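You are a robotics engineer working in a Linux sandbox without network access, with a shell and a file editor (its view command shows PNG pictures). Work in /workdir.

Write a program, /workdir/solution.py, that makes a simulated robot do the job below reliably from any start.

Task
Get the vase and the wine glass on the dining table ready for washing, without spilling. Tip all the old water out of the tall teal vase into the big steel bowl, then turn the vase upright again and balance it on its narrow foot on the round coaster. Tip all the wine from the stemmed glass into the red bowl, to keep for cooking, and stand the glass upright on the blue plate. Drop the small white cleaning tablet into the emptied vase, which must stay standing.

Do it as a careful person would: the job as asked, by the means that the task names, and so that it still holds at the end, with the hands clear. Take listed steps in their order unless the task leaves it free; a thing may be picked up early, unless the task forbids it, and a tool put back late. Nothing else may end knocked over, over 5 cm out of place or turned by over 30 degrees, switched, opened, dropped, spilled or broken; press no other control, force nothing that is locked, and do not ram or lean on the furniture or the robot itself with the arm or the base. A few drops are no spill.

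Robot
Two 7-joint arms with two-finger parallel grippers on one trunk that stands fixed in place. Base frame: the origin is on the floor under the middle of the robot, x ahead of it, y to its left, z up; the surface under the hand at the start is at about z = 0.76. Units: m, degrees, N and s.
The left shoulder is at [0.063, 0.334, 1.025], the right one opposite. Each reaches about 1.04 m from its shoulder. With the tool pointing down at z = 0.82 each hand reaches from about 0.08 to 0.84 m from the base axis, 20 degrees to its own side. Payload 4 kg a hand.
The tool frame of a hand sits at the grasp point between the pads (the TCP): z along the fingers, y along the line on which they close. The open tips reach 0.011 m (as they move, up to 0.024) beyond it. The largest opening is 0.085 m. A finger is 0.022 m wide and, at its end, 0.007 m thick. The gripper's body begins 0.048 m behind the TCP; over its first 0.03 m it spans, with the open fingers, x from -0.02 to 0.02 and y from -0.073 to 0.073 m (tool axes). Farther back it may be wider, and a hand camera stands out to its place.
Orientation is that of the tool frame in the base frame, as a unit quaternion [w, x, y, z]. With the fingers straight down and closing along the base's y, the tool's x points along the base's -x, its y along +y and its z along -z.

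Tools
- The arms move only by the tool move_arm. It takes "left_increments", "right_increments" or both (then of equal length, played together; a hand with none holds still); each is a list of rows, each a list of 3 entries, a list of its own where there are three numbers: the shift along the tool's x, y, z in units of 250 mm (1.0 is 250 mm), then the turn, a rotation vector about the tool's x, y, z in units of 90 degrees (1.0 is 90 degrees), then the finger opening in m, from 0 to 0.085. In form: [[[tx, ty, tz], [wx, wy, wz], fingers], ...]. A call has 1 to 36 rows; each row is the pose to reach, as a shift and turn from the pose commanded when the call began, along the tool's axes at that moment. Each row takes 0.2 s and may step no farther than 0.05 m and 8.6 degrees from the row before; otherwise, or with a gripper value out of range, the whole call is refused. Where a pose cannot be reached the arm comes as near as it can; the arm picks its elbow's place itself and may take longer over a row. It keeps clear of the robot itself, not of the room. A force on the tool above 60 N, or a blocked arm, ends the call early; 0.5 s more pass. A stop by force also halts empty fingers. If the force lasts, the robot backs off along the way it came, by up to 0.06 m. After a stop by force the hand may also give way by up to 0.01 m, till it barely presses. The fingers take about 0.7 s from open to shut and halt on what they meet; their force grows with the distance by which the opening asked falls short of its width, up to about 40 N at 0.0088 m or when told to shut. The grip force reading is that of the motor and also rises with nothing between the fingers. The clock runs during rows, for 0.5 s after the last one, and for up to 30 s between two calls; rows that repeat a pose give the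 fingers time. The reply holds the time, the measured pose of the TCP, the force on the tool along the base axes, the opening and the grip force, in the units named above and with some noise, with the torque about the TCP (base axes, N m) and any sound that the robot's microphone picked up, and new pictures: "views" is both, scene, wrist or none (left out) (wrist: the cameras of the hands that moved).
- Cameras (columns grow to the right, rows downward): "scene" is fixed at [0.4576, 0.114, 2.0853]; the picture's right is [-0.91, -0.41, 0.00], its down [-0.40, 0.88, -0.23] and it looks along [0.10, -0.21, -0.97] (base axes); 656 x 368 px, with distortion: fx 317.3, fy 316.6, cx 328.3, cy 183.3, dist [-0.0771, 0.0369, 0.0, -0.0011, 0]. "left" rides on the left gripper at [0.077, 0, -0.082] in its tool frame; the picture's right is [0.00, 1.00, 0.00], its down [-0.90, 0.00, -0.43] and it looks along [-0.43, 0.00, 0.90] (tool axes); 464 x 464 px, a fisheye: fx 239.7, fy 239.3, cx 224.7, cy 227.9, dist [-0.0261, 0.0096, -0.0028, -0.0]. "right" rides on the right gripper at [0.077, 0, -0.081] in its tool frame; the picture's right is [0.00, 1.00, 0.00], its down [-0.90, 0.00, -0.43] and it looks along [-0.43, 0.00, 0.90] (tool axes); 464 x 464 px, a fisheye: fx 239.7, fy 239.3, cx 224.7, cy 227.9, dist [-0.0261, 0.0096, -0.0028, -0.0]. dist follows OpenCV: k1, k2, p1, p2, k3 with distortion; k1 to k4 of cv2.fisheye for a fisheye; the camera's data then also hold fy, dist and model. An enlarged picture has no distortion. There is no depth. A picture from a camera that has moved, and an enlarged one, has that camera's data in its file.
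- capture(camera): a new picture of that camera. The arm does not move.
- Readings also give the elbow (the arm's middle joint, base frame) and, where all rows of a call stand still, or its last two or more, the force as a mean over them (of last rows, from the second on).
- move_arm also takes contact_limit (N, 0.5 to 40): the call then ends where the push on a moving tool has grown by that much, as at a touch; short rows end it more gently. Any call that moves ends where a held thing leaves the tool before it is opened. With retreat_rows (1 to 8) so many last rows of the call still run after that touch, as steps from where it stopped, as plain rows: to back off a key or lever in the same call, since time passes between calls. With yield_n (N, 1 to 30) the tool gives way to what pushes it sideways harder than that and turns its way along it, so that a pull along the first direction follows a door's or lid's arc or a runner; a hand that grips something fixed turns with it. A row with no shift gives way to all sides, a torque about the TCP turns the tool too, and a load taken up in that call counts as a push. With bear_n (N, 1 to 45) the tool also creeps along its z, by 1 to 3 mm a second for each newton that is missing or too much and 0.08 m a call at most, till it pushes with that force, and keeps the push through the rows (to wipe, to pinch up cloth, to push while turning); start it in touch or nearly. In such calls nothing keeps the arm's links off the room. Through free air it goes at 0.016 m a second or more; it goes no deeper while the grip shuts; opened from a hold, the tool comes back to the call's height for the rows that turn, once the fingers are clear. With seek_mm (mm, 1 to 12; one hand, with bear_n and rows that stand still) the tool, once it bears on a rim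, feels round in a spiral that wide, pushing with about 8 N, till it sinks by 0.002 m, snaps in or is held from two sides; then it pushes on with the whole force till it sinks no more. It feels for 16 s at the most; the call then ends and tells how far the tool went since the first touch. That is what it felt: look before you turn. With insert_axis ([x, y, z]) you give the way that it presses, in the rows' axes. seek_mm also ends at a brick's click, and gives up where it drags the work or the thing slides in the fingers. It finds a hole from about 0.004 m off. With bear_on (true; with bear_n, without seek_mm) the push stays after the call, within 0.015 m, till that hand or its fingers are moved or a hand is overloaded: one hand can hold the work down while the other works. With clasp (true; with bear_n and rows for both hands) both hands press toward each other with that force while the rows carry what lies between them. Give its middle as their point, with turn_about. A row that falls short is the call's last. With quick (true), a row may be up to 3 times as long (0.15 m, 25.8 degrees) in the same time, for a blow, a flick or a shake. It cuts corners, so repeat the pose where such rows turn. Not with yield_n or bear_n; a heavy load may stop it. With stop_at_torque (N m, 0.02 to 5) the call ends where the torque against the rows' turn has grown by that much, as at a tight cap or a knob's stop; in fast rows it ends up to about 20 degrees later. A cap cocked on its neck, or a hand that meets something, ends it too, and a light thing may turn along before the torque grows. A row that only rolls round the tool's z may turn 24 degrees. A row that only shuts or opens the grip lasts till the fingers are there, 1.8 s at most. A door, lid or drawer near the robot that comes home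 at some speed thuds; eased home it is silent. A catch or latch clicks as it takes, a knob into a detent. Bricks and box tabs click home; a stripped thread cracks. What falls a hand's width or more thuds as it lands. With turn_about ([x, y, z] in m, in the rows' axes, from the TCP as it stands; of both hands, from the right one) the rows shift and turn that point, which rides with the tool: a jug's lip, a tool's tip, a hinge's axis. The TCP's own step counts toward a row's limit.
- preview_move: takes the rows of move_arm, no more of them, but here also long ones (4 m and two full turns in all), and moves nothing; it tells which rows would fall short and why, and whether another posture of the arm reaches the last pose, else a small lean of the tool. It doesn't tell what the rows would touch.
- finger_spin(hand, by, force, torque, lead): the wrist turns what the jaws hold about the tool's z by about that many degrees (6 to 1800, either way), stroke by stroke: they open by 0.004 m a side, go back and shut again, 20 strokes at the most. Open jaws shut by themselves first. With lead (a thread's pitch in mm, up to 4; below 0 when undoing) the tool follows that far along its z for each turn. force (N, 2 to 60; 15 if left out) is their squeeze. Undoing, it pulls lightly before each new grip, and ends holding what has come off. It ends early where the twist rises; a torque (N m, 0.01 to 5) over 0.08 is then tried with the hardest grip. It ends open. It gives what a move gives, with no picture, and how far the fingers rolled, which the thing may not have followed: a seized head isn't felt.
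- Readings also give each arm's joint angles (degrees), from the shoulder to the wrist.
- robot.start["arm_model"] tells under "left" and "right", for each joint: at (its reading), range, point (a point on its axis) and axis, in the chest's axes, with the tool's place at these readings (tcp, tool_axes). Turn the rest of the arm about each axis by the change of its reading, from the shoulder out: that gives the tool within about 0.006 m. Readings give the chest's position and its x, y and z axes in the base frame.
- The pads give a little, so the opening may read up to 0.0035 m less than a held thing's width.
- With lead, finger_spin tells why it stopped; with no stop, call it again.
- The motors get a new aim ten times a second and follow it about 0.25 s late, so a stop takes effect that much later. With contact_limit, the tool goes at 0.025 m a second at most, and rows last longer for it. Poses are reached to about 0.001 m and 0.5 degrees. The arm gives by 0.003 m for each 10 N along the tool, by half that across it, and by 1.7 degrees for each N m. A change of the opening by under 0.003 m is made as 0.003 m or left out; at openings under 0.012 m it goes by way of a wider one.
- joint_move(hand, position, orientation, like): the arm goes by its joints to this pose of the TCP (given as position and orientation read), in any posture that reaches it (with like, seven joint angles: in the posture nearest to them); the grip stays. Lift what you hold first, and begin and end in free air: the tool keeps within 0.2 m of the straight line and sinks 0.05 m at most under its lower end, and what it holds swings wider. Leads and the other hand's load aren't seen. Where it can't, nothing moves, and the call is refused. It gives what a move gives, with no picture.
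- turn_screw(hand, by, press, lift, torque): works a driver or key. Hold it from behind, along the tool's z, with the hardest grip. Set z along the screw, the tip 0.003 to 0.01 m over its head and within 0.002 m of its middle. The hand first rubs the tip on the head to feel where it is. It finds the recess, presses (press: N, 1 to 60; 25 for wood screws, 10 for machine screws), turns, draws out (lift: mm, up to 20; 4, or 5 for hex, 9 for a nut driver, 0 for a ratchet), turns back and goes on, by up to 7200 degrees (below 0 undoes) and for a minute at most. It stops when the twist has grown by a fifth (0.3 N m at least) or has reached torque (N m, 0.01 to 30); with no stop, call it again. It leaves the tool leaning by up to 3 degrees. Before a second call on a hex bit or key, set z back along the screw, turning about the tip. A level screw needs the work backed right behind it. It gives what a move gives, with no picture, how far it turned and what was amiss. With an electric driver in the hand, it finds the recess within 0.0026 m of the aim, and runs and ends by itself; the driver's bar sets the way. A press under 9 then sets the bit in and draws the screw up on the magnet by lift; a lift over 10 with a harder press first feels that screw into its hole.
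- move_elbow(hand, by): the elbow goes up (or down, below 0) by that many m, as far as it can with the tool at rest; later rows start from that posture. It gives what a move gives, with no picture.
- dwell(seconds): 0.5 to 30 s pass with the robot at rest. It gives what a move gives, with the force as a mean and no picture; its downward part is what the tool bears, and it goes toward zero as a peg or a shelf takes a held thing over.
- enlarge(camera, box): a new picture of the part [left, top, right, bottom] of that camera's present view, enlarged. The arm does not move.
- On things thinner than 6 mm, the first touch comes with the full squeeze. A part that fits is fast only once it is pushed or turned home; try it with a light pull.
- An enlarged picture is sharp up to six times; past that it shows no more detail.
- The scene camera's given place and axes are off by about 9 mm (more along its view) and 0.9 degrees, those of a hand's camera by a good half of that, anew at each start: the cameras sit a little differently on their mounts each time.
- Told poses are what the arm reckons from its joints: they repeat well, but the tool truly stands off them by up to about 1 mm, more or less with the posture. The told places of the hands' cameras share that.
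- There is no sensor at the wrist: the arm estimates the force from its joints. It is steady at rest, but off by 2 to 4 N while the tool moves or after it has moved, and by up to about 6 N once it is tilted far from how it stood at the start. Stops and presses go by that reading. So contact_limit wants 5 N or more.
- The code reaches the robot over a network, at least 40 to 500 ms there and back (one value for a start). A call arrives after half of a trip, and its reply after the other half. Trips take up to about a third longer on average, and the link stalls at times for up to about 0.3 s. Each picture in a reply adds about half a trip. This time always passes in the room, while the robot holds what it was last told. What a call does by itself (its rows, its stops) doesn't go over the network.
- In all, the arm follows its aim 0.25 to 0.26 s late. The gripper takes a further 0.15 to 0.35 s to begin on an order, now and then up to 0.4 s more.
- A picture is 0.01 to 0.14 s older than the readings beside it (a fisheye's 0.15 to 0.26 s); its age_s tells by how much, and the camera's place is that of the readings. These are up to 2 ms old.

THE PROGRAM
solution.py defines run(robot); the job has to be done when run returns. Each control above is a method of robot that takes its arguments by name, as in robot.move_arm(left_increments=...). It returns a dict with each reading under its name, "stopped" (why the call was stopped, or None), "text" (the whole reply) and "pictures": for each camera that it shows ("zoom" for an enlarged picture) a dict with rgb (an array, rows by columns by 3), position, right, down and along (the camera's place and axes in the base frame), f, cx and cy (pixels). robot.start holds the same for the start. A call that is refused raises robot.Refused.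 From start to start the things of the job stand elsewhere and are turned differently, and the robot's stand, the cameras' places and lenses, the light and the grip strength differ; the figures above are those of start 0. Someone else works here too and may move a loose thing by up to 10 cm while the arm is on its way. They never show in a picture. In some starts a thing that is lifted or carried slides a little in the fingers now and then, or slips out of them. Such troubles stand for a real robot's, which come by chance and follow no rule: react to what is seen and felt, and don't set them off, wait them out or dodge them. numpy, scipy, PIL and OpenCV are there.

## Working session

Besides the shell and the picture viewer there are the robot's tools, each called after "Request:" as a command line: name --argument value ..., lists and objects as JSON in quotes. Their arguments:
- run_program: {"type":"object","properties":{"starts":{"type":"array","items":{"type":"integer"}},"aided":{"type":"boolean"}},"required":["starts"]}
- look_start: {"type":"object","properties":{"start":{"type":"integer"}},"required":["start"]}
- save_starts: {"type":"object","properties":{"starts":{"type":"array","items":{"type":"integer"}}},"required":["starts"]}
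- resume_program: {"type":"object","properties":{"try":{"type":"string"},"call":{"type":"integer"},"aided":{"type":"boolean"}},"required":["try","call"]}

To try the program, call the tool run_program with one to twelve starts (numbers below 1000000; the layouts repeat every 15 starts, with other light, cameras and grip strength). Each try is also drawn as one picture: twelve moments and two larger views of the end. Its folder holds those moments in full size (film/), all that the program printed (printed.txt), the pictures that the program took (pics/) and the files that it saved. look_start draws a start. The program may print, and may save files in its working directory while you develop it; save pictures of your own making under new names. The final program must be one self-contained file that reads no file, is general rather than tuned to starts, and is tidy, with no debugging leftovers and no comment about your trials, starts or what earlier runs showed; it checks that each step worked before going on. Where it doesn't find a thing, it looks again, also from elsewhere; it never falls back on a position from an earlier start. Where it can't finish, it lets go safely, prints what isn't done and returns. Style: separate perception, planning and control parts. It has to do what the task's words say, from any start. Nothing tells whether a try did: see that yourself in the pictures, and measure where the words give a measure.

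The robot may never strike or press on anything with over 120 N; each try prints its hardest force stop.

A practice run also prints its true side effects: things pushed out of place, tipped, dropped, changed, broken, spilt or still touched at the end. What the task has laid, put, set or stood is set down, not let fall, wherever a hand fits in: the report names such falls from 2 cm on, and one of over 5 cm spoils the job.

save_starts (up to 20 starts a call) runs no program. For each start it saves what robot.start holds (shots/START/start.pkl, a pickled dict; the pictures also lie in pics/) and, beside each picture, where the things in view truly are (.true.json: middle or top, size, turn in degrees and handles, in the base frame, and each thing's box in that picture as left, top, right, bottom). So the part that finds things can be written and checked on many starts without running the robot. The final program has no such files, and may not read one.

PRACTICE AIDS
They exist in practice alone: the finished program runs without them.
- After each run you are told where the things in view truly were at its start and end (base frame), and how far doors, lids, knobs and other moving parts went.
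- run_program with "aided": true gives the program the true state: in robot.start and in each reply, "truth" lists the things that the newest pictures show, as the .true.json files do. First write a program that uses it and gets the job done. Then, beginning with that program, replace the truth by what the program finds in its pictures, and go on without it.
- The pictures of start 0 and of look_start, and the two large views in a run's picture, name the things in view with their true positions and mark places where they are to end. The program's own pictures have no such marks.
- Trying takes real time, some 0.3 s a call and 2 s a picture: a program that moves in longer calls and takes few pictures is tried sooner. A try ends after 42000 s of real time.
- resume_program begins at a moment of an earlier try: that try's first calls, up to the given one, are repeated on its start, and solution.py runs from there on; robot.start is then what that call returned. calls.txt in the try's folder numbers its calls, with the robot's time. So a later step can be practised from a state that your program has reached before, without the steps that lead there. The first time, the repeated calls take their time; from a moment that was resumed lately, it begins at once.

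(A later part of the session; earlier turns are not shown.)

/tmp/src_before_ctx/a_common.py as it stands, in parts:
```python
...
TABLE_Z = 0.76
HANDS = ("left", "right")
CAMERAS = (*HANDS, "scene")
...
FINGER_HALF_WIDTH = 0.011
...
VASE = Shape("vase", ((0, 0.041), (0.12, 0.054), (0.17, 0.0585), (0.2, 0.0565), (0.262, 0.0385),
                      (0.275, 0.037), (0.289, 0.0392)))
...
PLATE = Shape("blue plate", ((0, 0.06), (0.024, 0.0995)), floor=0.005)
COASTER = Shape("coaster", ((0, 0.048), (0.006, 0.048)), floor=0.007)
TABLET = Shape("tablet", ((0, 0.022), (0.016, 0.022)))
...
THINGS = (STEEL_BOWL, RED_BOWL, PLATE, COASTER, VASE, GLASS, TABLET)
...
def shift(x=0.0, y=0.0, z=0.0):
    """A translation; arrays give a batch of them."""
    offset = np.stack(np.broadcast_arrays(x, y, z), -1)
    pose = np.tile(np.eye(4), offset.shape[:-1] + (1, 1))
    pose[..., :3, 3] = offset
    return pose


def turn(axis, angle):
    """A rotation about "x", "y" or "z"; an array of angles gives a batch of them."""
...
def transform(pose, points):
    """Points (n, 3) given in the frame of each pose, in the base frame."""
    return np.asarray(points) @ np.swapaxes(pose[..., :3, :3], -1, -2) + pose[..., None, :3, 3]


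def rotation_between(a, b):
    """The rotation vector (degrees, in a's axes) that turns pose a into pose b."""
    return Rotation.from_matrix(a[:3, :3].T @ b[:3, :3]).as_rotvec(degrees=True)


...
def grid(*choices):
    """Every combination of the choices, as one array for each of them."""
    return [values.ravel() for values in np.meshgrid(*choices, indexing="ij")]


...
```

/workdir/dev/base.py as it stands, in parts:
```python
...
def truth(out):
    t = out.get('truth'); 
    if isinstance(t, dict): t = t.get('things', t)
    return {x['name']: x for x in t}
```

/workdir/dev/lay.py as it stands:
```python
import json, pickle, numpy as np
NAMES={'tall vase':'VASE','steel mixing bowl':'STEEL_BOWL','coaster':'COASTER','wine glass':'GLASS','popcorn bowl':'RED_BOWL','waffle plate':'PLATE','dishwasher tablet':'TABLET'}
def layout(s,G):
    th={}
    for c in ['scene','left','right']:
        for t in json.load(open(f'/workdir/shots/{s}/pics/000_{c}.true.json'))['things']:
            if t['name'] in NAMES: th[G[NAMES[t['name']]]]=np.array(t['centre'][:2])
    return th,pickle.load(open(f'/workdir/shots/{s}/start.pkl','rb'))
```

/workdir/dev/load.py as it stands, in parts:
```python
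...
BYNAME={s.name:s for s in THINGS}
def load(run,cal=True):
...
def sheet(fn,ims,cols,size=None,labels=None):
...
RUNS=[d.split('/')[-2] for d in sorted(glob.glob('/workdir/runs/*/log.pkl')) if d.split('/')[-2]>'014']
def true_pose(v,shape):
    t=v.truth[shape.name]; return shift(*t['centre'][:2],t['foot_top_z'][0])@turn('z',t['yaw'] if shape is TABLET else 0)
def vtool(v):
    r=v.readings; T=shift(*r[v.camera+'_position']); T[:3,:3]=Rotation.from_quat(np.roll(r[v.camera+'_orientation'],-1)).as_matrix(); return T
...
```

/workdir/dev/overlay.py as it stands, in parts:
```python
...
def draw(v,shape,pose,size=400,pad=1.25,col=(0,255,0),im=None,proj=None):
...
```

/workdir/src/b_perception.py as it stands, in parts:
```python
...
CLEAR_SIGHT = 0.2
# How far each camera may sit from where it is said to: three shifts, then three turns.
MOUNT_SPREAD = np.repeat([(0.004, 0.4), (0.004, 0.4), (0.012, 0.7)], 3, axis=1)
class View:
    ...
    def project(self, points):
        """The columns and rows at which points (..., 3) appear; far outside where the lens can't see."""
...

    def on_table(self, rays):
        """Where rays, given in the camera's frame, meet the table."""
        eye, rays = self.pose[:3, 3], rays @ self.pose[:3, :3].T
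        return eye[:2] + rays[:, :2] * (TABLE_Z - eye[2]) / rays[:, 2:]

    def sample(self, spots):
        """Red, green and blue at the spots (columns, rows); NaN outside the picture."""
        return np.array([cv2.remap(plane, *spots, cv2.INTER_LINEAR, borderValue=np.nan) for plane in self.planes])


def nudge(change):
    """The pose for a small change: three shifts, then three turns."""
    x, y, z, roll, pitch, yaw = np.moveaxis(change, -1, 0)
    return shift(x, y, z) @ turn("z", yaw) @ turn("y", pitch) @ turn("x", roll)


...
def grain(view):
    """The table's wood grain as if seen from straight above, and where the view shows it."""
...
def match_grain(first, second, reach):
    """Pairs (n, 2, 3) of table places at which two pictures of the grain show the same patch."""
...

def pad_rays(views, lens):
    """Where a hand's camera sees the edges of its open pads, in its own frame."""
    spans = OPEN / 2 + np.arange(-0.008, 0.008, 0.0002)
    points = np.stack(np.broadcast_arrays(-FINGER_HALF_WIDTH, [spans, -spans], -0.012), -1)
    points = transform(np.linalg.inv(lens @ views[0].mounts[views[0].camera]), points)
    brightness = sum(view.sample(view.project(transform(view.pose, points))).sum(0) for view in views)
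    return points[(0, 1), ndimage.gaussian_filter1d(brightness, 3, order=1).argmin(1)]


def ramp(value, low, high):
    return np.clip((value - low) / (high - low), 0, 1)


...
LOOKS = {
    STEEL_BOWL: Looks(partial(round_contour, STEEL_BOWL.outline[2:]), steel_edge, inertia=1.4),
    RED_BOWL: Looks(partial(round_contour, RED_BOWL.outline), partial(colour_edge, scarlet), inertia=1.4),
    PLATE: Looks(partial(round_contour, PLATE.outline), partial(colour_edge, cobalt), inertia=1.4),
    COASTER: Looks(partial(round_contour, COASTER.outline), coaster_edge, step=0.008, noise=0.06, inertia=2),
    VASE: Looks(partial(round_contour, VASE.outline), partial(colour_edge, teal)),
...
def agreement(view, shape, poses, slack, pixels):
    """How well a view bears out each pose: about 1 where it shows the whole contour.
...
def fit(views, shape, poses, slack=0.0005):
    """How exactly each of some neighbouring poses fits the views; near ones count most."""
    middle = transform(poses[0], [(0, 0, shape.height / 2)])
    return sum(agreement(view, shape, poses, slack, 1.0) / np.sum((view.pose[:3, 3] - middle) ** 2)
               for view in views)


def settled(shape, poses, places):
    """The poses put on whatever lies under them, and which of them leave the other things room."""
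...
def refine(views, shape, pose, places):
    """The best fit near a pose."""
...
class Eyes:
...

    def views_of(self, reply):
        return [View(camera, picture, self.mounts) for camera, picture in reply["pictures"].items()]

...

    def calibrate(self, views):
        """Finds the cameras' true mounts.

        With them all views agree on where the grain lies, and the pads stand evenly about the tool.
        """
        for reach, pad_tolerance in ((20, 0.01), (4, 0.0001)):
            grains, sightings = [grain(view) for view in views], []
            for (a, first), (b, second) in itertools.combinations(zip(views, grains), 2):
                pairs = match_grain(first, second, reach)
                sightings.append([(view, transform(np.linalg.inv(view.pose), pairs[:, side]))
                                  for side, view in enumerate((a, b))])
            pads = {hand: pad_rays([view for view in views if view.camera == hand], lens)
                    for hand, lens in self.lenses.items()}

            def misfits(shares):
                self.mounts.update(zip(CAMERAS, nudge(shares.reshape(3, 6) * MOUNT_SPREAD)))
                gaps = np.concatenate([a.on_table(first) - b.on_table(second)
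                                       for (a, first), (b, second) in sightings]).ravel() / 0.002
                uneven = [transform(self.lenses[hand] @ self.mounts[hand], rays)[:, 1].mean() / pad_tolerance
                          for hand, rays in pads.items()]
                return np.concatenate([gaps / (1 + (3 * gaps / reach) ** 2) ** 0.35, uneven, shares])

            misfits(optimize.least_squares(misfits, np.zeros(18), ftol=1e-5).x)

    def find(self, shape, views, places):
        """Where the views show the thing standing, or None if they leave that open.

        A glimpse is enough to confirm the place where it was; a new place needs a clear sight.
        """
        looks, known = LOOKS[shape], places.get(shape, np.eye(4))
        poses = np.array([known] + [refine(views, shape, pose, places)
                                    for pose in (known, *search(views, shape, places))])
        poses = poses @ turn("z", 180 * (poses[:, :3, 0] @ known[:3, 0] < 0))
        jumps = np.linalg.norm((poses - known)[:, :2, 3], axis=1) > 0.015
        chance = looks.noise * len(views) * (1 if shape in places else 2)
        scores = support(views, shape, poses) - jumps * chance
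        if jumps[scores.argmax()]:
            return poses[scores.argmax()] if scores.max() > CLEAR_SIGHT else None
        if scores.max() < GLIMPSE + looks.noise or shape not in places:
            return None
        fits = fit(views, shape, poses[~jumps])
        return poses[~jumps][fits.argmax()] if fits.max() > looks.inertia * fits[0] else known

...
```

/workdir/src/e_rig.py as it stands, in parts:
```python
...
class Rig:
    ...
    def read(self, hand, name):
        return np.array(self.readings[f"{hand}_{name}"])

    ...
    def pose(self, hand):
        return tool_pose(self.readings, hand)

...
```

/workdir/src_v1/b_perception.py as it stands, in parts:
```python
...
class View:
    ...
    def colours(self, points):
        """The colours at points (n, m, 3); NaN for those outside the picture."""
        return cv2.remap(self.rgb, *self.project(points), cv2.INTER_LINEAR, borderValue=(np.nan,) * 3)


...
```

View /tmp/o.png

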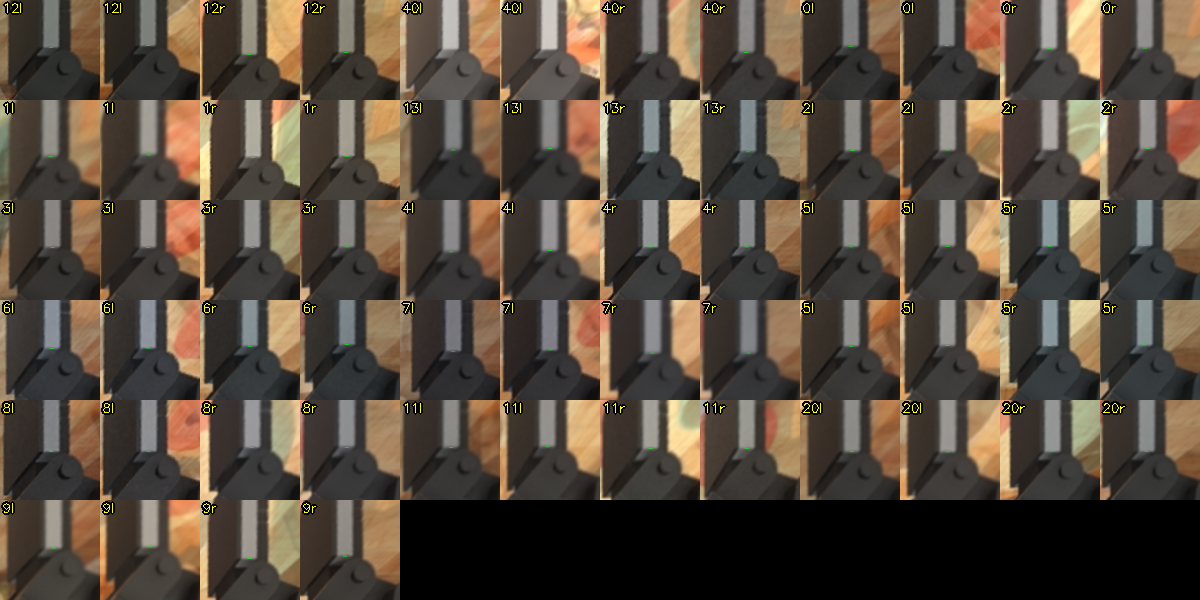

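```bash
cd /workdir && cat > dev/ev8.py <<'EOF'
"""close-range errors in the tool frame. usage: ev8.py part(0/1) tag [python overrides]"""
exec(open('/workdir/dev/load.py').read())
if len(sys.argv)>3: exec(sys.argv[3])
R=[r for r in RUNS if r[:3] in('014','015','020','021','025') or r[:3]>'025'][int(sys.argv[1])::2]
out=[]
for run in R:
    vs,calls,eyes=load(run,False)
    if not vs[0].truth: continue
    V0=[vs[i] for i in calls[0][2]]; eyes.calibrate(V0)
    for sh in THINGS:
        if sh.name in V0[-1].truth:
            tp=true_pose(V0[-1],sh); r=refine(V0,sh,shift(.002,-.002)@tp,{}); out.append((run,sh.name,'survey',0,(r-tp)[0,3]*1000,(r-tp)[1,3]*1000))
    done=set()
    for kind,name,idx,before,res in calls:
        if kind!='find' or len(idx)!=3 or name not in('vase','wine glass','tablet','coaster','blue plate') or (name,idx[0]) in done: continue
        done.add((name,idx[0]))
        V=[vs[i] for i in idx]; sh=BYNAME[name]; tp=true_pose(V[-1],sh)
        if V[-1].truth[name]['tilt']>1 or tp[2,3]>.77: continue
        for v in V[:2]:
            T=vtool(v); d=np.linalg.norm((T-tp)[:2,3])
            if d<.1 and T[2,3]<1.16:
                places={BYNAME[k]:p for k,p in before.items()}
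                r=refine(V,sh,shift(.002,-.002)@tp,places); e=(r-tp)[:3,3]*1000; f=np.cross(T[:3,1],(0,0,-1))
                out.append((run,name,'near',round(d*100),e@f,e@T[:3,1],idx[0]))
pickle.dump(out,open(f'/tmp/ev8_{sys.argv[2]}_{sys.argv[1]}.pkl','wb'))
EOF
cat > dev/ev8.sh <<'EOF'
#!/bin/bash
export OMP_NUM_THREADS=1 OPENBLAS_NUM_THREADS=1; cd /workdir
python3 dev/ev8.py 0 "$@" & python3 dev/ev8.py 1 "$@"; wait
python3 - $1 <<'E'
import pickle,sys,numpy as np
o=sum((pickle.load(open(f'/tmp/ev8_{sys.argv[1]}_{i}.pkl','rb')) for i in(0,1)),[]); g={}
for x in o: g.setdefault((x[2],x[1],'at' if x[3]<3 else 'before'),[]).append(x)
print('==',sys.argv[1])
for k in sorted(g):
    a=np.array([x[4:6] for x in g[k]]); w=g[k][np.hypot(*a.T).argmax()]
    print(*k,len(a),'mean',a.mean(0).round(1),'sd',a.std(0).round(1),'max',abs(a).max(0).round(1),w[0],w[6:])
E
EOF
chmod +x dev/ev8.sh; time dev/ev8.sh old
python3 - <<'EOF'
p='/workdir/src/b_perception.py'; s=open(p).read()
i=s.index('def pad_rays'); j=s.index('def ramp')
s=s[:i]+'''def mark_rays(views, lens):
    """Where a hand's camera sees the marks on its open fingers, in its own frame."""
    span, rays = np.arange(-0.016, 0.016, 0.0002), []
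    strip = cv2.GaussianBlur(np.pad(np.ones((46, 25), np.float32), ((15, 0), (10, 10))), (0, 0), 2)
    for x, y, z in FINGER_MARKS:
        points = transform(np.linalg.inv(lens), np.stack(np.broadcast_arrays(x, y + span, z + span[:, None]), -1))
        brightness = np.mean([view.sample(view.project(transform(view.pose, points))) for view in views], (0, 1))
        likeness = cv2.matchTemplate(np.log(brightness + 10), strip, cv2.TM_CCOEFF_NORMED)
        row, column = np.unravel_index(likeness.argmax(), likeness.shape)
        rays.append(points[row + 15, column + 22])
    return np.array(rays)


'''+s[j:]
old=s[s.index('    def on_table(self, rays):'):s.index('    def sample(self, spots):')]
s=s.replace(old,'')
s=s.replace('''def nudge(change):''','''def on_plane(camera, rays, axis, level):
    """Where rays, given in a camera's frame, reach a level along one of the axes."""
    eye, rays = camera[:3, 3], rays @ camera[:3, :3].T
    return eye + rays * (level - eye[axis]) / rays[:, axis, None]


def nudge(change):''')
i=s.index('    def calibrate'); j=s.index('    def find(')
s=s[:i]+'''    def calibrate(self, views):
        """Finds the cameras' true mounts.

        With them all views agree on where the grain lies, and the fingers show where they are.
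        """
        marks = {hand: mark_rays([view for view in views if view.camera == hand], lens)
                 for hand, lens in self.lenses.items()}
        for reach in (20, 4):
            grains, sightings = [grain(view) for view in views], []
            for (a, first), (b, second) in itertools.combinations(zip(views, grains), 2):
                pairs = match_grain(first, second, reach)
                sightings.append([(view, transform(np.linalg.inv(view.pose), pairs[:, side]))
                                  for side, view in enumerate((a, b))])

            def misfits(shares):
                self.mounts.update(zip(CAMERAS, nudge(shares.reshape(3, 6) * MOUNT_SPREAD)))
                gaps = np.concatenate([on_plane(a.pose, first, 2, TABLE_Z) - on_plane(b.pose, second, 2, TABLE_Z)
                                       for (a, first), (b, second) in sightings]).ravel() / 0.002
                astray = [on_plane(self.lenses[hand] @ self.mounts[hand], rays, 0, FINGER_HALF_WIDTH) - FINGER_MARKS
                          for hand, rays in marks.items()]
                return np.concatenate([gaps / (1 + (3 * gaps / reach) ** 2) ** 0.35,
                                       np.ravel(astray) / MARK_TOLERANCE, shares])

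            misfits(optimize.least_squares(misfits, np.zeros(18), ftol=1e-5).x)

'''+s[j:]
s=s.replace('''# How far each camera may sit''','''# The rear ends of the pale strips on the open fingers, in the tool frame.
FINGER_MARKS = np.array([(FINGER_HALF_WIDTH, 0.0458, -0.0277), (FINGER_HALF_WIDTH, -0.0458, -0.0277)])
MARK_TOLERANCE = 0.0002
# How far each camera may sit''')
open(p,'w').write(s)
EOF
dev/ev8.sh sym
```

```text
== old
near blue plate at 21 mean [ 1.3 -1.7] sd [3.7 2.3] max [11.4  8.4] 025_start11 (71,)
near blue plate before 9 mean [-1.6  0. ] sd [1.2 1.2] max [3.1 2.4] 014_start12 (49,)
near coaster at 25 mean [ 1.  -0.7] sd [1.5 1.5] max [3.3 4.8] 014_start12 (24,)
near coaster before 34 mean [ 0.6 -0.8] sd [2.5 2.4] max [ 6.3 10. ] 025_start9 (26,)
near tablet at 18 mean [-0.2  0.5] sd [0.7 0.7] max [1.3 2.4] 025_start11 (84,)
near tablet before 4 mean [-1.3  0.3] sd [0.8 0.9] max [2.6 1.6] 015_start1 (27,)
near vase at 17 mean [-0.5  0.4] sd [2.4 0.8] max [9.6 1.5] 025_start9 (17,)
near vase before 35 mean [-0.3  0.1] sd [2.9 1.2] max [10.1  3.7] 025_start9 (14,)
near wine glass at 6 mean [-0.6  0.4] sd [1.7 0.9] max [4.  1.7] 020_start7 (53,)
near wine glass before 27 mean [-0.4  0.2] sd [2.  0.7] max [5.3 1.8] 025_start20 (50,)
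survey blue plate at 16 mean [-1.1  1.5] sd [0.9 1.1] max [2.2 3.3] 021_start8 ()
survey coaster at 16 mean [ 0.  -0.2] sd [0.7 0.9] max [1.8 1.9] 021_start8 ()
survey red bowl at 16 mean [-1.2 -0. ] sd [0.8 1.2] max [3.1 2.4] 025_start9 ()
survey steel bowl at 16 mean [ 1.3 -1.6] sd [1.5 1.5] max [4.3 4.2] 025_start20 ()
survey tablet at 16 mean [1.4 0.2] sd [0.7 0.9] max [3.6 2.6] 014_start12 ()
survey vase at 16 mean [1.  0.5] sd [0.6 0.6] max [2.4 1.6] 015_start1 ()
survey wine glass at 16 mean [0.4 0. ] sd [0.4 0.7] max [1.1 1.3] 015_start1 ()
== sym
near blue plate at 21 mean [ 3.5 -0.4] sd [7.2 3.2] max [22.2  8.6] 021_start5 (68,)
near blue plate before 9 mean [-1.1  0.3] sd [1.5 1.2] max [3.5 2.2] 014_start12 (49,)
near coaster at 25 mean [ 1.3 -0.5] sd [2.3 1.8] max [7.1 5.3] 021_start5 (35,)
near coaster before 34 mean [ 0.9 -0.8] sd [3.  2.6] max [ 8.5 10.7] 025_start9 (26,)
near tablet at 18 mean [1.2 4. ] sd [2.6 4.7] max [ 7.1 12.5] 021_start5 (95,)
near tablet before 4 mean [-1.2  0.2] sd [0.8 1.1] max [2.6 2. ] 015_start1 (27,)
near vase at 17 mean [0.6 1.5] sd [2.6 4.5] max [ 7.7 11.2] 021_start5 (108,)
near vase before 35 mean [0.4 0.6] sd [2.6 1.1] max [6.9 2.8] 025_start9 (14,)
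near wine glass at 6 mean [0.1 1.4] sd [2.7 1. ] max [4.5 3.3] 025_start11 (53,)
near wine glass before 27 mean [0.6 0.7] sd [2.4 1.1] max [5.3 3.4] 025_start11 (47,)
survey blue plate at 16 mean [-1.1  1.6] sd [0.9 1.1] max [2.6 3.3] 025_start11 ()
survey coaster at 16 mean [-0.2  0.1] sd [0.8 1. ] max [1.8 1.9] 025_start11 ()
survey red bowl at 16 mean [-1.2  0.1] sd [0.9 1.2] max [3.1 2.4] 025_start9 ()
survey steel bowl at 16 mean [ 1.  -1.4] sd [1.5 1.6] max [3.9 4.2] 025_start20 ()
survey tablet at 16 mean [1.1 0. ] sd [1.2 0.9] max [3.6 2. ] 014_start12 ()
survey vase at 16 mean [0.7 0.8] sd [0.7 0.6] max [2.4 1.7] 015_start1 ()
survey wine glass at 16 mean [0.4 0.3] sd [0.5 0.6] max [1.4 1.2] 025_start11 ()
real	0m38.738s
user	1m14.774s
sys	0m1.455s
```

```bash
cd /workdir && cat > /tmp/t.py <<'EOF'
exec(open('/workdir/dev/overlay.py').read())
R=[r for r in RUNS if r[:3] in('014','015','020','021','025')]
for run in R:
    vs,calls,eyes=load(run); old=dict(eyes.mounts)
    vs,calls,eyes=load(run,False); V0=[vs[i] for i in calls[0][2]]
    m={h:transform(eyes.lenses[h],mark_rays([v for v in V0 if v.camera==h],eyes.lenses[h])) for h in HANDS}
    eyes.calibrate(V0)
    for h in HANDS:
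        f=lambda m:f'{(m[:3,3]*1000).round(1)} {rotation_between(np.eye(4),m).round(2)}'
        print(run,h[0],(m[h][:,1:]*1000).round(1).ravel(),f(old[h]),'|',f(eyes.mounts[h]))
EOF
python3 /tmp/t.py
```

```text
014_start12 l [ 45.2 -30.7 -44.8 -30.7] [-0.3 -2.4  2.2] [-0.01  0.41  0.1 ] | [-0.1 -2.   2.2] [0.01 0.4  0.11]
014_start12 r [ 52.2 -24.1 -46.2 -24.7] [-1.4  4.9  1.9] [ 0.15 -0.06  0.77] | [-1.2  4.3  1.8] [ 0.11 -0.07  0.77]
014_start40 l [ 50.4 -25.3 -52.6 -25.7] [1.2 4.  6.7] [-0.78  0.03  0.25] | [1.5 4.  7. ] [-0.77  0.01  0.24]
014_start40 r [ 47.2 -23.9 -46.  -24.9] [ 0.3  2.8 -2.1] [0.05 0.13 0.48] | [ 0.5  2.1 -2.1] [0.01 0.11 0.47]
015_start0 l [ 54.  -27.1 -45.8 -26.5] [-3.6  3.5  6.6] [ 0.27  0.1  -0.17] | [-3.2  3.8  6.9] [ 0.3   0.08 -0.17]
015_start0 r [ 46.4 -20.9 -44.  -20.9] [-0.2  5.6 -9.7] [0.25 0.31 0.88] | [ 0.3  3.3 -9.9] [0.11 0.28 0.88]
015_start1 l [ 45.6 -20.9 -50.6 -20.9] [ 3.5  7.3 -7.3] [-0.04 -0.42  0.09] | [ 3.5  4.5 -5.8] [-0.2  -0.41  0.09]
015_start1 r [ 44.  -20.9 -53.  -20.9] [ 4.8  7.4 -6.1] [0.48 0.3  0.03] | [ 5.1  5.4 -5.5] [ 0.38  0.28 -0.01]
015_start13 l [ 46.  -21.3 -53.4 -20.9] [ 3.6  5.  -0.8] [-0.18  0.04 -0.25] | [ 3.8  5.1 -0.2] [-0.16  0.02 -0.23]
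015_start13 r [ 45.6 -20.9 -48.2 -20.9] [ 2.2  5.1 -7.1] [ 0.01 -0.35 -0.23] | [ 2.3  3.6 -6.9] [-0.07 -0.36 -0.22]
015_start2 l [ 49.8 -29.3 -47.6 -29.3] [-1.   1.   5.5] [-0.47  0.38 -0.03] | [-0.6  1.1  5.9] [-0.46  0.36 -0.02]
015_start2 r [ 49.8 -20.9 -41.2 -20.9] [-4.4  4.5 -9. ] [ 0.04  0.12 -0.26] | [-4.3  3.1 -9. ] [-0.04  0.11 -0.25]
015_start3 l [ 47.4 -24.9 -50.6 -25.1] [2.3 3.7 2.6] [ 0.43 -0.05  0.07] | [2.5 4.  2.6] [ 0.45 -0.06  0.07]
015_start3 r [ 51.2 -25.9 -49.  -25.9] [-0.5  3.4  5.6] [-0.17  0.18 -0.06] | [-0.2  3.6  5.6] [-0.16  0.16 -0.07]
015_start4 l [ 50.2 -20.9 -51.  -20.9] [-0.2  6.7 -1.4] [-0.49  0.05 -0.58] | [-0.1  5.4 -0.9] [-0.57  0.05 -0.61]
015_start4 r [ 48.8 -29.7 -47.8 -30.1] [0.3 1.7 6.5] [ 0.62 -0.    0.21] | [0.5 1.8 6.4] [ 0.63 -0.01  0.17]
015_start5 l [ 34.2 -23.3 -57.4 -24.1] [-5.2  8.4 -0.9] [-0.1  -0.32 -0.05] | [ 8.9  2.5 -0.3] [-0.57 -1.25 -0.35]
015_start5 r [ 40.4 -32.3 -47.  -32.3] [ 3.8 -3.9  2.8] [-0.18  0.25 -0.09] | [ 3.8 -4.1  1.8] [-0.19  0.27 -0.24]
015_start6 l [ 51.4 -20.9 -45.8 -20.9] [-1.6  5.5 -3.4] [-0.18 -0.26  0.02] | [-1.6  4.8 -3.3] [-0.22 -0.25 -0.  ]
015_start6 r [ 47.6 -30.1 -44.  -30.7] [-1.7 -1.9  4.2] [-0.32  0.46  0.41] | [-1.6 -1.5  4.3] [-0.3   0.46  0.39]
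020_start7 l [ 43.8 -26.5 -47.8 -26.5] [ 2.5  0.  -2.8] [-0.05  0.1   0.06] | [ 2.8  0.1 -2.6] [-0.04  0.09  0.05]
020_start7 r [ 43.8 -31.5 -47.6 -30.7] [ 2.6 -1.3  1.1] [-0.02 -0.24 -0.24] | [ 3.  -1.7  1.3] [-0.04 -0.26 -0.25]
021_start5 l [ 34.2 -23.5 -57.4 -24.1] [-5.2  8.3 -0.8] [-0.11 -0.32 -0.06] | [ 8.9  2.4 -0.2] [-0.57 -1.25 -0.35]
021_start5 r [ 40.4 -32.3 -47.  -32.3] [ 3.8 -4.   2.9] [-0.19  0.25 -0.1 ] | [ 3.8 -4.2  1.7] [-0.19  0.27 -0.24]
021_start8 l [ 54.4 -21.9 -48.8 -21.9] [-2.1  7.   2.6] [ 0.33 -0.04  0.08] | [-2.   6.9  2.8] [ 0.32 -0.04  0.06]
021_start8 r [ 43.4 -23.9 -44.  -24.3] [ 1.1  0.1 -6.8] [0.34 0.19 0.19] | [ 1.3  0.3 -6.8] [0.35 0.18 0.18]
025_start11 l [ 53.6 -20.9 -40.4 -20.9] [-5.8  3.9 -3.5] [0.13 0.04 0.15] | [-5.5  4.2 -2.8] [0.18 0.02 0.32]
025_start11 r [ 52.  -20.9 -57.4 -23.1] [-3.4  7.5 -6.3] [-0.09  0.14 -0.34] | [ 0.8  6.5 -2.3] [-0.12 -0.14 -0.25]
025_start20 l [ 47.6 -22.1 -39.8 -22.1] [ -3.    0.7 -10.1] [-0.17 -0.21  0.05] | [ -2.8   0.5 -10. ] [-0.19 -0.22  0.04]
025_start20 r [ 43.6 -33.9 -45.  -33.5] [ 2.4 -3.5  2.2] [ 0.15 -0.45  0.02] | [ 2.6 -3.6  2.3] [ 0.13 -0.46  0.02]
025_start9 l [ 51.2 -33.5 -44.8 -33.1] [-2.4 -2.2  8.2] [-0.67 -0.06  0.07] | [-2.1 -1.7  8.4] [-0.63 -0.08  0.07]
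025_start9 r [ 43.  -28.3 -48.8 -28.3] [ 3.4  1.8 -0.6] [0.17 0.38 0.4 ] | [ 3.8  0.5 -0.7] [0.08 0.35 0.4 ]
```

```bash
cd /workdir && python3 - <<'EOF'
p='/workdir/src/b_perception.py'; s=open(p).read()
i=s.index('def mark_rays'); j=s.index('def ramp')
s=s[:i]+'''def mark_ray(views, lens, mark):
    """Where a hand's camera sees a mark on its open fingers, in its own frame, and how surely."""
    span = np.arange(-0.014, 0.016, 0.0002)
    points = transform(np.linalg.inv(lens), mark + np.stack(np.broadcast_arrays(0, span, span[:, None]), -1))
    brightness = np.mean([view.sample(view.project(transform(view.pose, points))) for view in views], (0, 1))
    strip = cv2.GaussianBlur(np.pad(np.ones((46, 25), np.float32), ((15, 0), (10, 10))), (0, 0), 2)
    likeness = cv2.matchTemplate(np.log(np.nan_to_num(brightness) + 10), strip, cv2.TM_CCOEFF_NORMED)
    row, column = np.unravel_index(likeness.argmax(), likeness.shape)
    return points[[row + 15], column + 22], ramp(likeness.max(), 0.8, 0.9)


'''+s[j:]
i=s.index('    def calibrate'); j=s.index('    def find(')
s=s[:i]+'''    def calibrate(self, views):
        """Finds the cameras' true mounts, roughly and then finely.

        With them all views agree on where the grain lies, and the fingers show where they are.
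        """
        for reach, marks in ((20, ()), (4, FINGER_MARKS)):
            grains, sightings = [grain(view) for view in views], []
            for (a, first), (b, second) in itertools.combinations(zip(views, grains), 2):
                pairs = match_grain(first, second, reach)
                sightings.append([(view, transform(np.linalg.inv(view.pose), pairs[:, side]))
                                  for side, view in enumerate((a, b))])
            fingers = [(hand, mark, *mark_ray([view for view in views if view.camera == hand], self.lens(hand), mark))
                       for hand in HANDS for mark in marks]

            def misfits(shares):
                self.mounts.update(zip(CAMERAS, nudge(shares.reshape(3, 6) * MOUNT_SPREAD)))
                gaps = np.concatenate([on_plane(a.pose, first, 2, TABLE_Z) - on_plane(b.pose, second, 2, TABLE_Z)
                                       for (a, first), (b, second) in sightings]).ravel() / 0.002
                astray = [sureness * (on_plane(self.lens(hand), ray, 0, mark[0])[0] - mark) / MARK_TOLERANCE
                          for hand, mark, ray, sureness in fingers]
                return np.concatenate([gaps / (1 + (3 * gaps / reach) ** 2) ** 0.35, *astray, shares])

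            misfits(optimize.least_squares(misfits, np.zeros(18), ftol=1e-5).x)

'''+s[j:]
s=s.replace('''    def views_of(self, reply):''','''    def lens(self, hand):
        """The pose of a hand's camera in its tool frame."""
        return self.lenses[hand] @ self.mounts[hand]

    def views_of(self, reply):''')
open(p,'w').write(s)
EOF
dev/ev8.sh sym; dev/ev8.sh asym 'FINGER_MARKS=FINGER_MARKS+(0,.0006,0)' | grep -v surv;  dev/ev8.sh tight 'MARK_TOLERANCE=.00005'
```

```text
== sym
near blue plate at 21 mean [ 2.2 -0.9] sd [5.7 3. ] max [21.9  8.6] 021_start5 (68,)
near blue plate before 9 mean [-1.5  0.2] sd [1.1 1.2] max [3.  2.2] 014_start12 (49,)
near coaster at 25 mean [ 0.9 -0.7] sd [1.6 1.5] max [3.5 5.3] 014_start12 (24,)
near coaster before 34 mean [ 0.8 -0.9] sd [2.8 2.5] max [ 7.5 10.3] 025_start9 (26,)
near tablet at 18 mean [-0.3  0.8] sd [0.5 0.7] max [1.3 2.6] 025_start11 (84,)
near tablet before 4 mean [-1.2  0.3] sd [0.7 1. ] max [2.5 2.1] 015_start1 (27,)
near vase at 17 mean [-0.2  0.5] sd [1.9 0.8] max [7.7 1.6] 025_start9 (17,)
near vase before 35 mean [-0.   0.4] sd [2.2 1.1] max [6.9 2.8] 025_start9 (14,)
near wine glass at 6 mean [-0.4  0.8] sd [1.9 0.6] max [3.6 1.7] 020_start7 (53,)
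near wine glass before 27 mean [-0.4  0.5] sd [1.8 0.8] max [5.  1.8] 025_start20 (50,)
survey blue plate at 16 mean [-1.   1.6] sd [0.9 1. ] max [2.2 3.3] 021_start8 ()
survey coaster at 16 mean [-0.  -0.1] sd [0.7 0.9] max [1.8 1.9] 014_start40 ()
survey red bowl at 16 mean [-1.1  0. ] sd [0.8 1.2] max [2.7 2.4] 014_start12 ()
survey steel bowl at 16 mean [ 1.2 -1.5] sd [1.6 1.5] max [4.3 4.2] 025_start20 ()
survey tablet at 16 mean [1.5 0.1] sd [0.7 0.8] max [3.6 2.1] 014_start12 ()
survey vase at 16 mean [1.  0.6] sd [0.6 0.5] max [2.  1.4] 015_start1 ()
survey wine glass at 16 mean [0.4 0.1] sd [0.4 0.6] max [1. 1.] 015_start5 ()
== asym
near blue plate at 21 mean [ 2.3 -0.7] sd [5.7 3.2] max [22.   8.7] 021_start5 (68,)
near blue plate before 9 mean [-1.6  0.5] sd [1.1 1.1] max [3.3 2.2] 014_start12 (49,)
near coaster at 25 mean [ 1.  -0.6] sd [1.5 1.7] max [3.5 5.3] 014_start12 (24,)
near coaster before 34 mean [ 0.6 -1. ] sd [2.4 2.6] max [ 6.9 10.7] 025_start9 (26,)
near tablet at 18 mean [-0.4  1. ] sd [0.5 0.7] max [1.3 2.8] 025_start11 (81,)
near tablet before 4 mean [-1.2  0.7] sd [0.7 1. ] max [2.5 2.5] 025_start11 (78,)
near vase at 17 mean [-0.2  0.7] sd [1.9 0.9] max [7.5 2. ] 025_start9 (17,)
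near vase before 35 mean [0.  0.6] sd [2.3 1.1] max [7.1 2.5] 025_start9 (14,)
near wine glass at 6 mean [-0.7  0.7] sd [1.7 1.4] max [3.7 2.3] 020_start7 (53,)
near wine glass before 27 mean [-0.3  0.7] sd [1.7 0.8] max [4.9 2. ] 025_start20 (50,)
== tight
near blue plate at 21 mean [ 2.2 -1.4] sd [5.6 2.8] max [21.6  8.2] 021_start5 (68,)
near blue plate before 9 mean [-1.3 -0.3] sd [0.8 1.1] max [2.5 2.5] 014_start12 (49,)
near coaster at 25 mean [ 0.8 -0.7] sd [1.8 1.6] max [3.5 5.4] 014_start12 (24,)
near coaster before 34 mean [ 0.5 -0.9] sd [2.7 2.5] max [ 6.7 10.4] 025_start9 (26,)
near tablet at 18 mean [-0.4  0.1] sd [0.5 0.7] max [1.2 1.9] 025_start11 (81,)
near tablet before 4 mean [-1.1 -0.3] sd [0.6 1.1] max [2.1 1.5] 015_start1 (27,)
near vase at 17 mean [-0.1 -0.7] sd [1.7 2.7] max [ 6.3 10.9] 025_start11 (93,)
near vase before 35 mean [ 0.1 -0.3] sd [1.9 1. ] max [6.4 3.2] 025_start9 (14,)
near wine glass at 6 mean [-0.2 -0.3] sd [1.4 0.5] max [2.3 0.8] 020_start7 (53,)
near wine glass before 27 mean [-0.2 -0.3] sd [1.8 0.7] max [4.2 2.3] 025_start9 (41,)
survey blue plate at 16 mean [-1.2  1.8] sd [0.8 1. ] max [2.9 3.3] 021_start8 ()
survey coaster at 16 mean [ 0.  -0.2] sd [0.6 1. ] max [1.8 2.1] 021_start8 ()
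survey red bowl at 16 mean [-1.4  0.1] sd [0.8 1.2] max [3.3 2.4] 025_start9 ()
survey steel bowl at 16 mean [ 1.1 -1.5] sd [1.5 1.5] max [3.9 4.2] 025_start20 ()
survey tablet at 16 mean [1.5 0.1] sd [0.7 0.8] max [3.7 1.6] 014_start12 ()
survey vase at 16 mean [1.  0.5] sd [0.6 0.6] max [2.4 1.8] 015_start1 ()
survey wine glass at 16 mean [0.1 0. ] sd [0.3 0.6] max [0.8 1.1] 020_start7 ()
```

```bash
cd /workdir && cat > /tmp/t.py <<'EOF'
exec(open('/workdir/dev/overlay.py').read())
MARK_TOLERANCE=.00005
ims=[];lab=[]
for run in ('025_start9','025_start11','025_start20'):
    vs,calls,eyes=load(run,False); eyes.calibrate([vs[i] for i in calls[0][2]])
    for i in (18,21):
        v=vs[i]; T=vtool(v)
        y=np.arange(-.07,.07,.00035); z=np.arange(.07,-.07,-.00035)
        pts=np.stack(np.broadcast_arrays(.014,y[None],z[:,None]),-1)
        im=np.ascontiguousarray(v.colours(transform(v.pose@np.linalg.inv(eyes.lens(v.camera)),pts)))
        c=(np.linalg.inv(T)@[*v.truth['vase']['centre'],1])[:3]
        print(run,i,c*1000,v.truth['vase'],T[:3,3],T[2,:3])
        cv2.circle(im,(int(200+c[1]/.00035),int(200-c[2]/.00035)),int(.0392/.00035),(0,255,0)); im[200,::4]=255
        ims.append(im); lab.append(f'{run} {i}')
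sheet('/tmp/o.png',ims[::2]+ims[1::2],3,None,lab[::2]+lab[1::2])
EOF
python3 /tmp/t.py
```

```text
025_start9 18 [-129.5      3.478    9.737] {'name': 'tall vase', 'centre': [0.682, 0.224, 0.905], 'size': [0.119, 0.122, 0.29], 'yaw': 26.0, 'tilt': 0, 'foot_top_z': [0.76, 1.05]} [0.672 0.223 1.034] [1. 0. 0.]
025_start9 21 [-128.843    1.777   10.187] {'name': 'tall vase', 'centre': [0.685, 0.223, 0.923], 'size': [0.119, 0.122, 0.29], 'yaw': 26.0, 'tilt': 0, 'foot_top_z': [0.777, 1.068]} [0.676 0.221 1.052] [ 1.     0.    -0.006]
025_start11 18 [-128.795    0.879   -2.889] {'name': 'tall vase', 'centre': [0.451, 0.038, 0.905], 'size': [0.119, 0.122, 0.29], 'yaw': 125.0, 'tilt': 0, 'foot_top_z': [0.76, 1.05]} [0.454 0.038 1.034] [ 1.    -0.002  0.001]
025_start11 21 [-129.103   -0.404   -2.616] {'name': 'tall vase', 'centre': [0.452, 0.038, 0.925], 'size': [0.119, 0.122, 0.29], 'yaw': 125.0, 'tilt': 0, 'foot_top_z': [0.78, 1.07]} [0.455 0.037 1.054] [ 1.     0.002 -0.001]
025_start20 18 [-128.193   -2.105   -0.944] {'name': 'tall vase', 'centre': [0.657, 0.128, 0.905], 'size': [0.119, 0.122, 0.29], 'yaw': -87.0, 'tilt': 0, 'foot_top_z': [0.76, 1.05]} [0.659 0.128 1.033] [1.    0.003 0.002]
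025_start20 21 [-129.794   -0.434    2.036] {'name': 'tall vase', 'centre': [0.659, 0.129, 0.925], 'size': [0.119, 0.122, 0.29], 'yaw': -88.0, 'tilt': 0, 'foot_top_z': [0.78, 1.07]} [0.659 0.127 1.055] [ 1.    -0.    -0.003]
```

View /tmp/o.png

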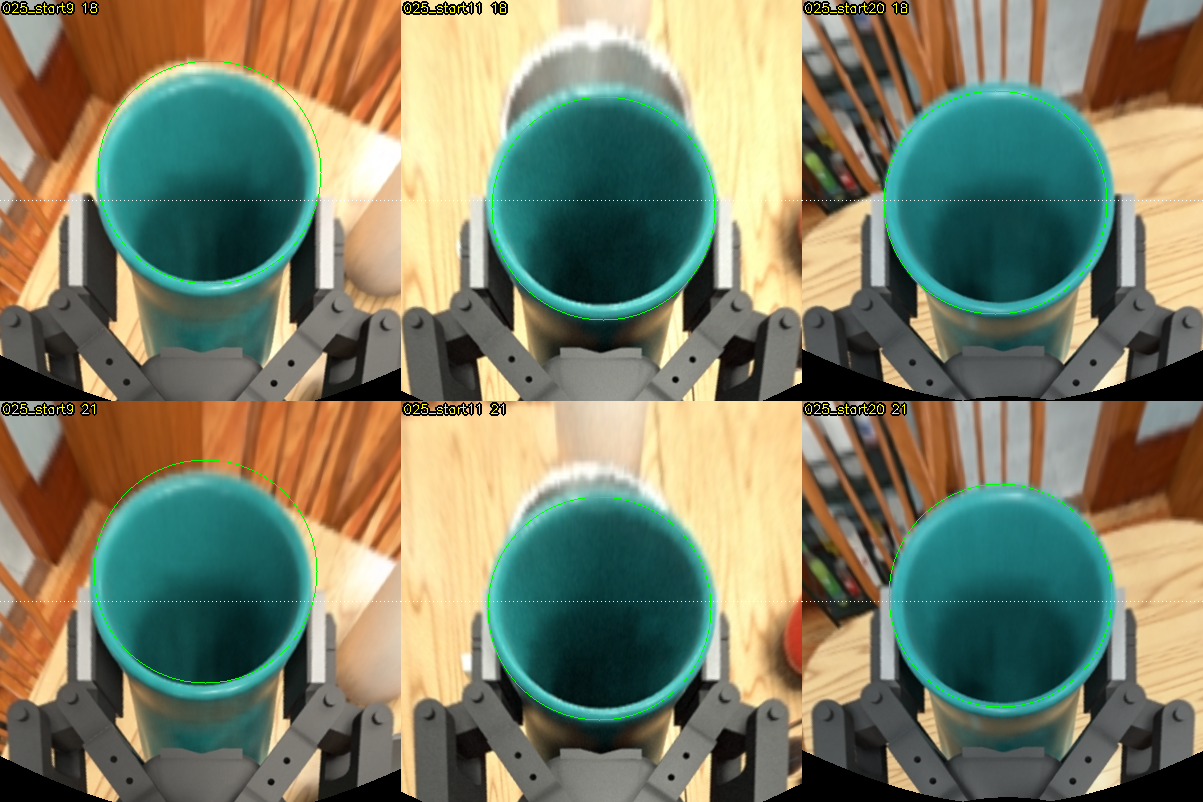

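```bash
cd /workdir && sed -i 's/^MARK_TOLERANCE = 0.0002/MARK_TOLERANCE = 0.00006/' src/b_perception.py && cat > /tmp/r1.py <<'EOF'
def refine(views, shape, pose, places):
    x, y, third = grid(*[(0, -1, 1, -2, 2)] * 2, (0, -1, 1, -2, 2, 3) if shape is TABLET else (0, -1, 1))
    yaw, z = (third, 0*third) if shape is TABLET else (0*third, third)
    lift = 0
    for step in np.geomspace(LOOKS[shape].step / 3, 0.0004, NS):
        poses = settled(shape, shift(step * x, step * y) @ pose @ turn("z", 11000 * step * yaw), places)[0]
        lifts = np.clip(lift + ZS * step * z, -ZL, ZL)
        best = (fit(views, shape, shift(z=lifts) @ poses, step)*(1-PEN*(lifts/.003)**2)).argmax()
        pose, lift = poses[best], lifts[best]
    return pose
EOF
dev/ev8.sh z1 "NS=6;ZS=.7;ZL=.004;PEN=0;exec(open('/tmp/r1.py').read())"; dev/ev8.sh z2 "NS=10;ZS=.7;ZL=.004;PEN=0.01;exec(open('/tmp/r1.py').read())"
```

```text
== z1
near blue plate at 21 mean [ 1.7 -1. ] sd [5.1 1.9] max [19.1  6.8] 021_start5 (71,)
near blue plate before 9 mean [-0.2  0.2] sd [1.  0.5] max [1.9 1.1] 015_start2 (49,)
near coaster at 25 mean [ 0.2 -0.7] sd [2.1 1.9] max [3.9 5.7] 014_start12 (24,)
near coaster before 34 mean [ 0.  -0.2] sd [2.4 3.3] max [ 7.5 13.9] 025_start9 (26,)
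near tablet at 18 mean [-0.3  0.1] sd [0.4 0.6] max [1.2 1.6] 025_start11 (81,)
near tablet before 4 mean [-1.3 -0.1] sd [0.7 0.8] max [2.3 1.3] 015_start1 (27,)
near vase at 17 mean [-0.3 -0.9] sd [1.8 2.6] max [3.9 9.3] 025_start11 (93,)
near vase before 35 mean [ 1.2 -0.1] sd [2.2 0.8] max [10.6  2.1] 025_start11 (11,)
near wine glass at 6 mean [ 0.2 -0.6] sd [1.4 1.2] max [2.2 3. ] 025_start9 (47,)
near wine glass before 27 mean [-0.2 -0.3] sd [1.6 0.7] max [4.3 2.4] 025_start20 (50,)
survey blue plate at 16 mean [-0.9  1.2] sd [0.9 0.8] max [2.6 2.7] 015_start0 ()
survey coaster at 16 mean [ 0.2 -0.2] sd [0.7 0.9] max [1.3 1.9] 021_start8 ()
survey red bowl at 16 mean [-0.7 -0.1] sd [0.8 1.3] max [2.3 2.4] 014_start12 ()
survey steel bowl at 16 mean [ 3.  -0.6] sd [0.8 1.2] max [4.6 2.7] 025_start20 ()
survey tablet at 16 mean [1.5 0. ] sd [0.7 0.8] max [3.7 1.8] 014_start12 ()
survey vase at 16 mean [1.3 0.5] sd [0.5 0.5] max [2.7 1.8] 015_start1 ()
survey wine glass at 16 mean [-0.1  0. ] sd [0.5 0.6] max [1.  1.2] 015_start1 ()
== z2
near blue plate at 21 mean [ 2.7 -0.5] sd [6.8 2.6] max [22.7  7.5] 021_start5 (68,)
near blue plate before 9 mean [-0.3  0.2] sd [1.  0.6] max [1.8 1.3] 015_start2 (49,)
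near coaster at 25 mean [ 0.7 -0.7] sd [2.  1.7] max [3.6 5. ] 014_start12 (24,)
near coaster before 34 mean [ 0.5 -0.3] sd [2.5 3.2] max [ 6.8 12.5] 025_start9 (26,)
near tablet at 18 mean [-0.4  0.2] sd [0.5 0.7] max [1.2 1.9] 025_start11 (81,)
near tablet before 4 mean [-1. -0.] sd [0.6 1. ] max [2.  1.6] 015_start1 (27,)
near vase at 17 mean [-0.3 -0.8] sd [1.8 2.5] max [4.1 9.3] 025_start11 (93,)
near vase before 35 mean [ 0.6 -0.2] sd [2.1 0.8] max [10.8  2. ] 025_start11 (11,)
near wine glass at 6 mean [-0.2 -0.6] sd [1.3 1. ] max [2.3 2.6] 025_start9 (47,)
near wine glass before 27 mean [-0.3 -0.3] sd [1.5 0.7] max [4.  2.5] 025_start20 (50,)
survey blue plate at 16 mean [-0.9  1.3] sd [0.8 0.9] max [2.4 3.2] 015_start0 ()
survey coaster at 16 mean [ 0.2 -0.2] sd [0.6 0.9] max [1.6 1.7] 021_start8 ()
survey red bowl at 16 mean [-0.9 -0.1] sd [0.7 1.2] max [2.3 2.5] 014_start12 ()
survey steel bowl at 16 mean [ 3.  -0.6] sd [0.8 1.1] max [4.2 2.3] 025_start20 ()
survey tablet at 16 mean [1.5 0. ] sd [0.6 0.8] max [3.4 1.8] 014_start12 ()
survey vase at 16 mean [1.2 0.5] sd [0.5 0.4] max [2.3 1.1] 015_start1 ()
survey wine glass at 16 mean [-0.  -0.1] sd [0.5 0.6] max [1.  1.3] 015_start1 ()
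```

```bash
cd /workdir && rm dev/cache/*.pkl; cat > /tmp/t.py <<'EOF'
exec(open('/workdir/dev/overlay.py').read())
ims=[];lab=[]
for run,i0,sh in (('025_start11',93,VASE),('021_start5',68,PLATE),('025_start9',26,COASTER),('025_start9',62,VASE)):
    vs,calls,eyes=load(run); V=vs[i0:i0+3]; tp=true_pose(V[-1],sh)
    x,y=grid(*[np.arange(-.024,.0241,.001)]*2)
    for v in V:
        ims.append(draw(v,sh,tp,210,2.)); lab.append(f'{run[4:]} {v.index}')
    for v in V:
        f=fit([v],sh,shift(x,y)@tp).reshape(49,49); ims.append(cv2.resize(f/(f.max()+1e-9)*255,(210,210))); lab.append(f'max {f.max():.2f} a {agreement(v,sh,tp[None],.002,2)[0]:.2f}')
sheet('/tmp/o.png',ims,6,None,lab)
EOF
python3 /tmp/t.py
```

```text
(no output)
```

View /tmp/o.png

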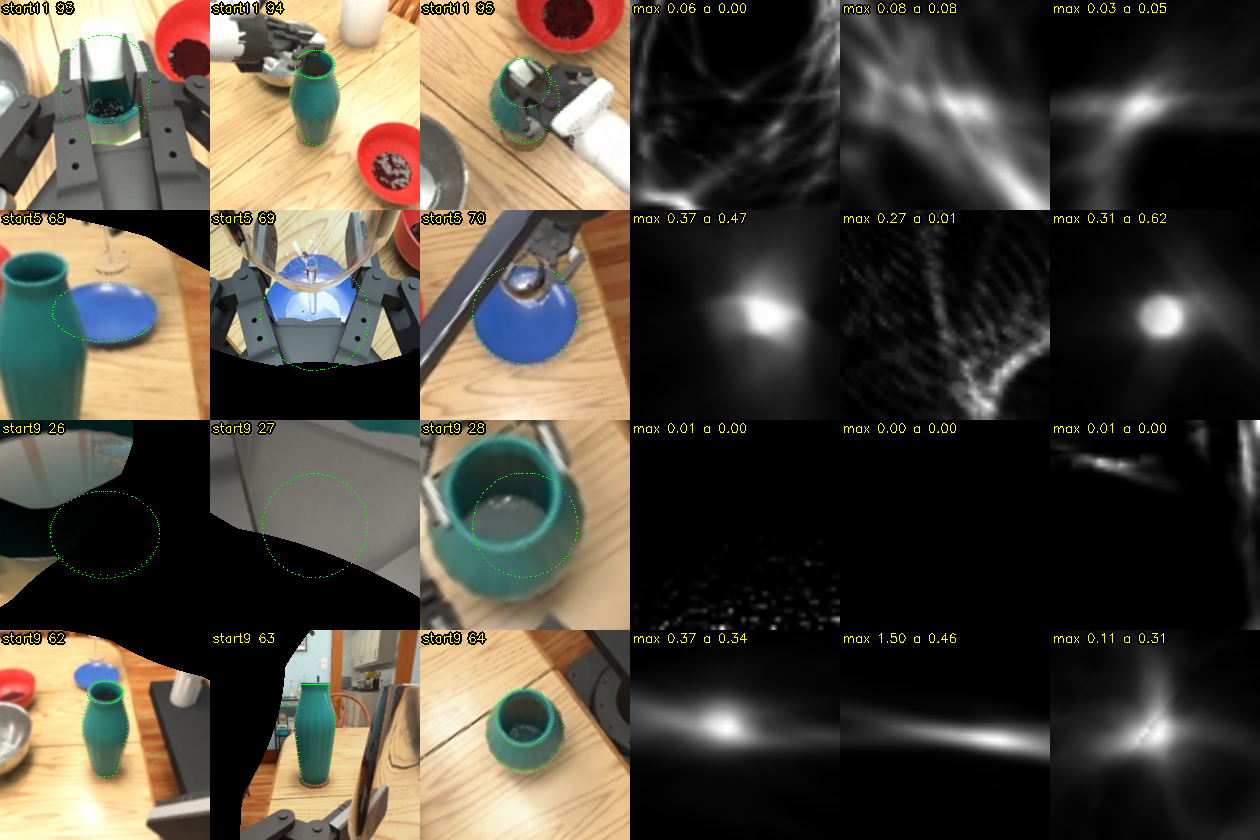

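```bash
cd /workdir && cat > dev/bottom.py <<'EOF'
exec(open('/workdir/dev/overlay.py').read())
ims=[];lab=[]
for run in sys.argv[1:]:
    vs,calls,eyes=load(run)
    for kind,name,idx,vase,res in calls:
        if kind!='land': continue
        span = np.arange(-0.1, 0.1, 0.0007)
        pts = transform(vase, np.transpose(grid(span, span, .01))).reshape(len(span), -1, 3)
        for i in idx: ims.append(255*(vs[i].colours(pts)/255)**.6); lab.append(f'{run} {i}')
sheet('/tmp/o.png',ims,4,None,lab)
EOF
python3 dev/bottom.py 025_start9 025_start11 025_start20 020_start7 021_start5 021_start8; ls runs/*/bottom.png
```

```text
runs/021_start5/bottom.png
runs/021_start8/bottom.png
```

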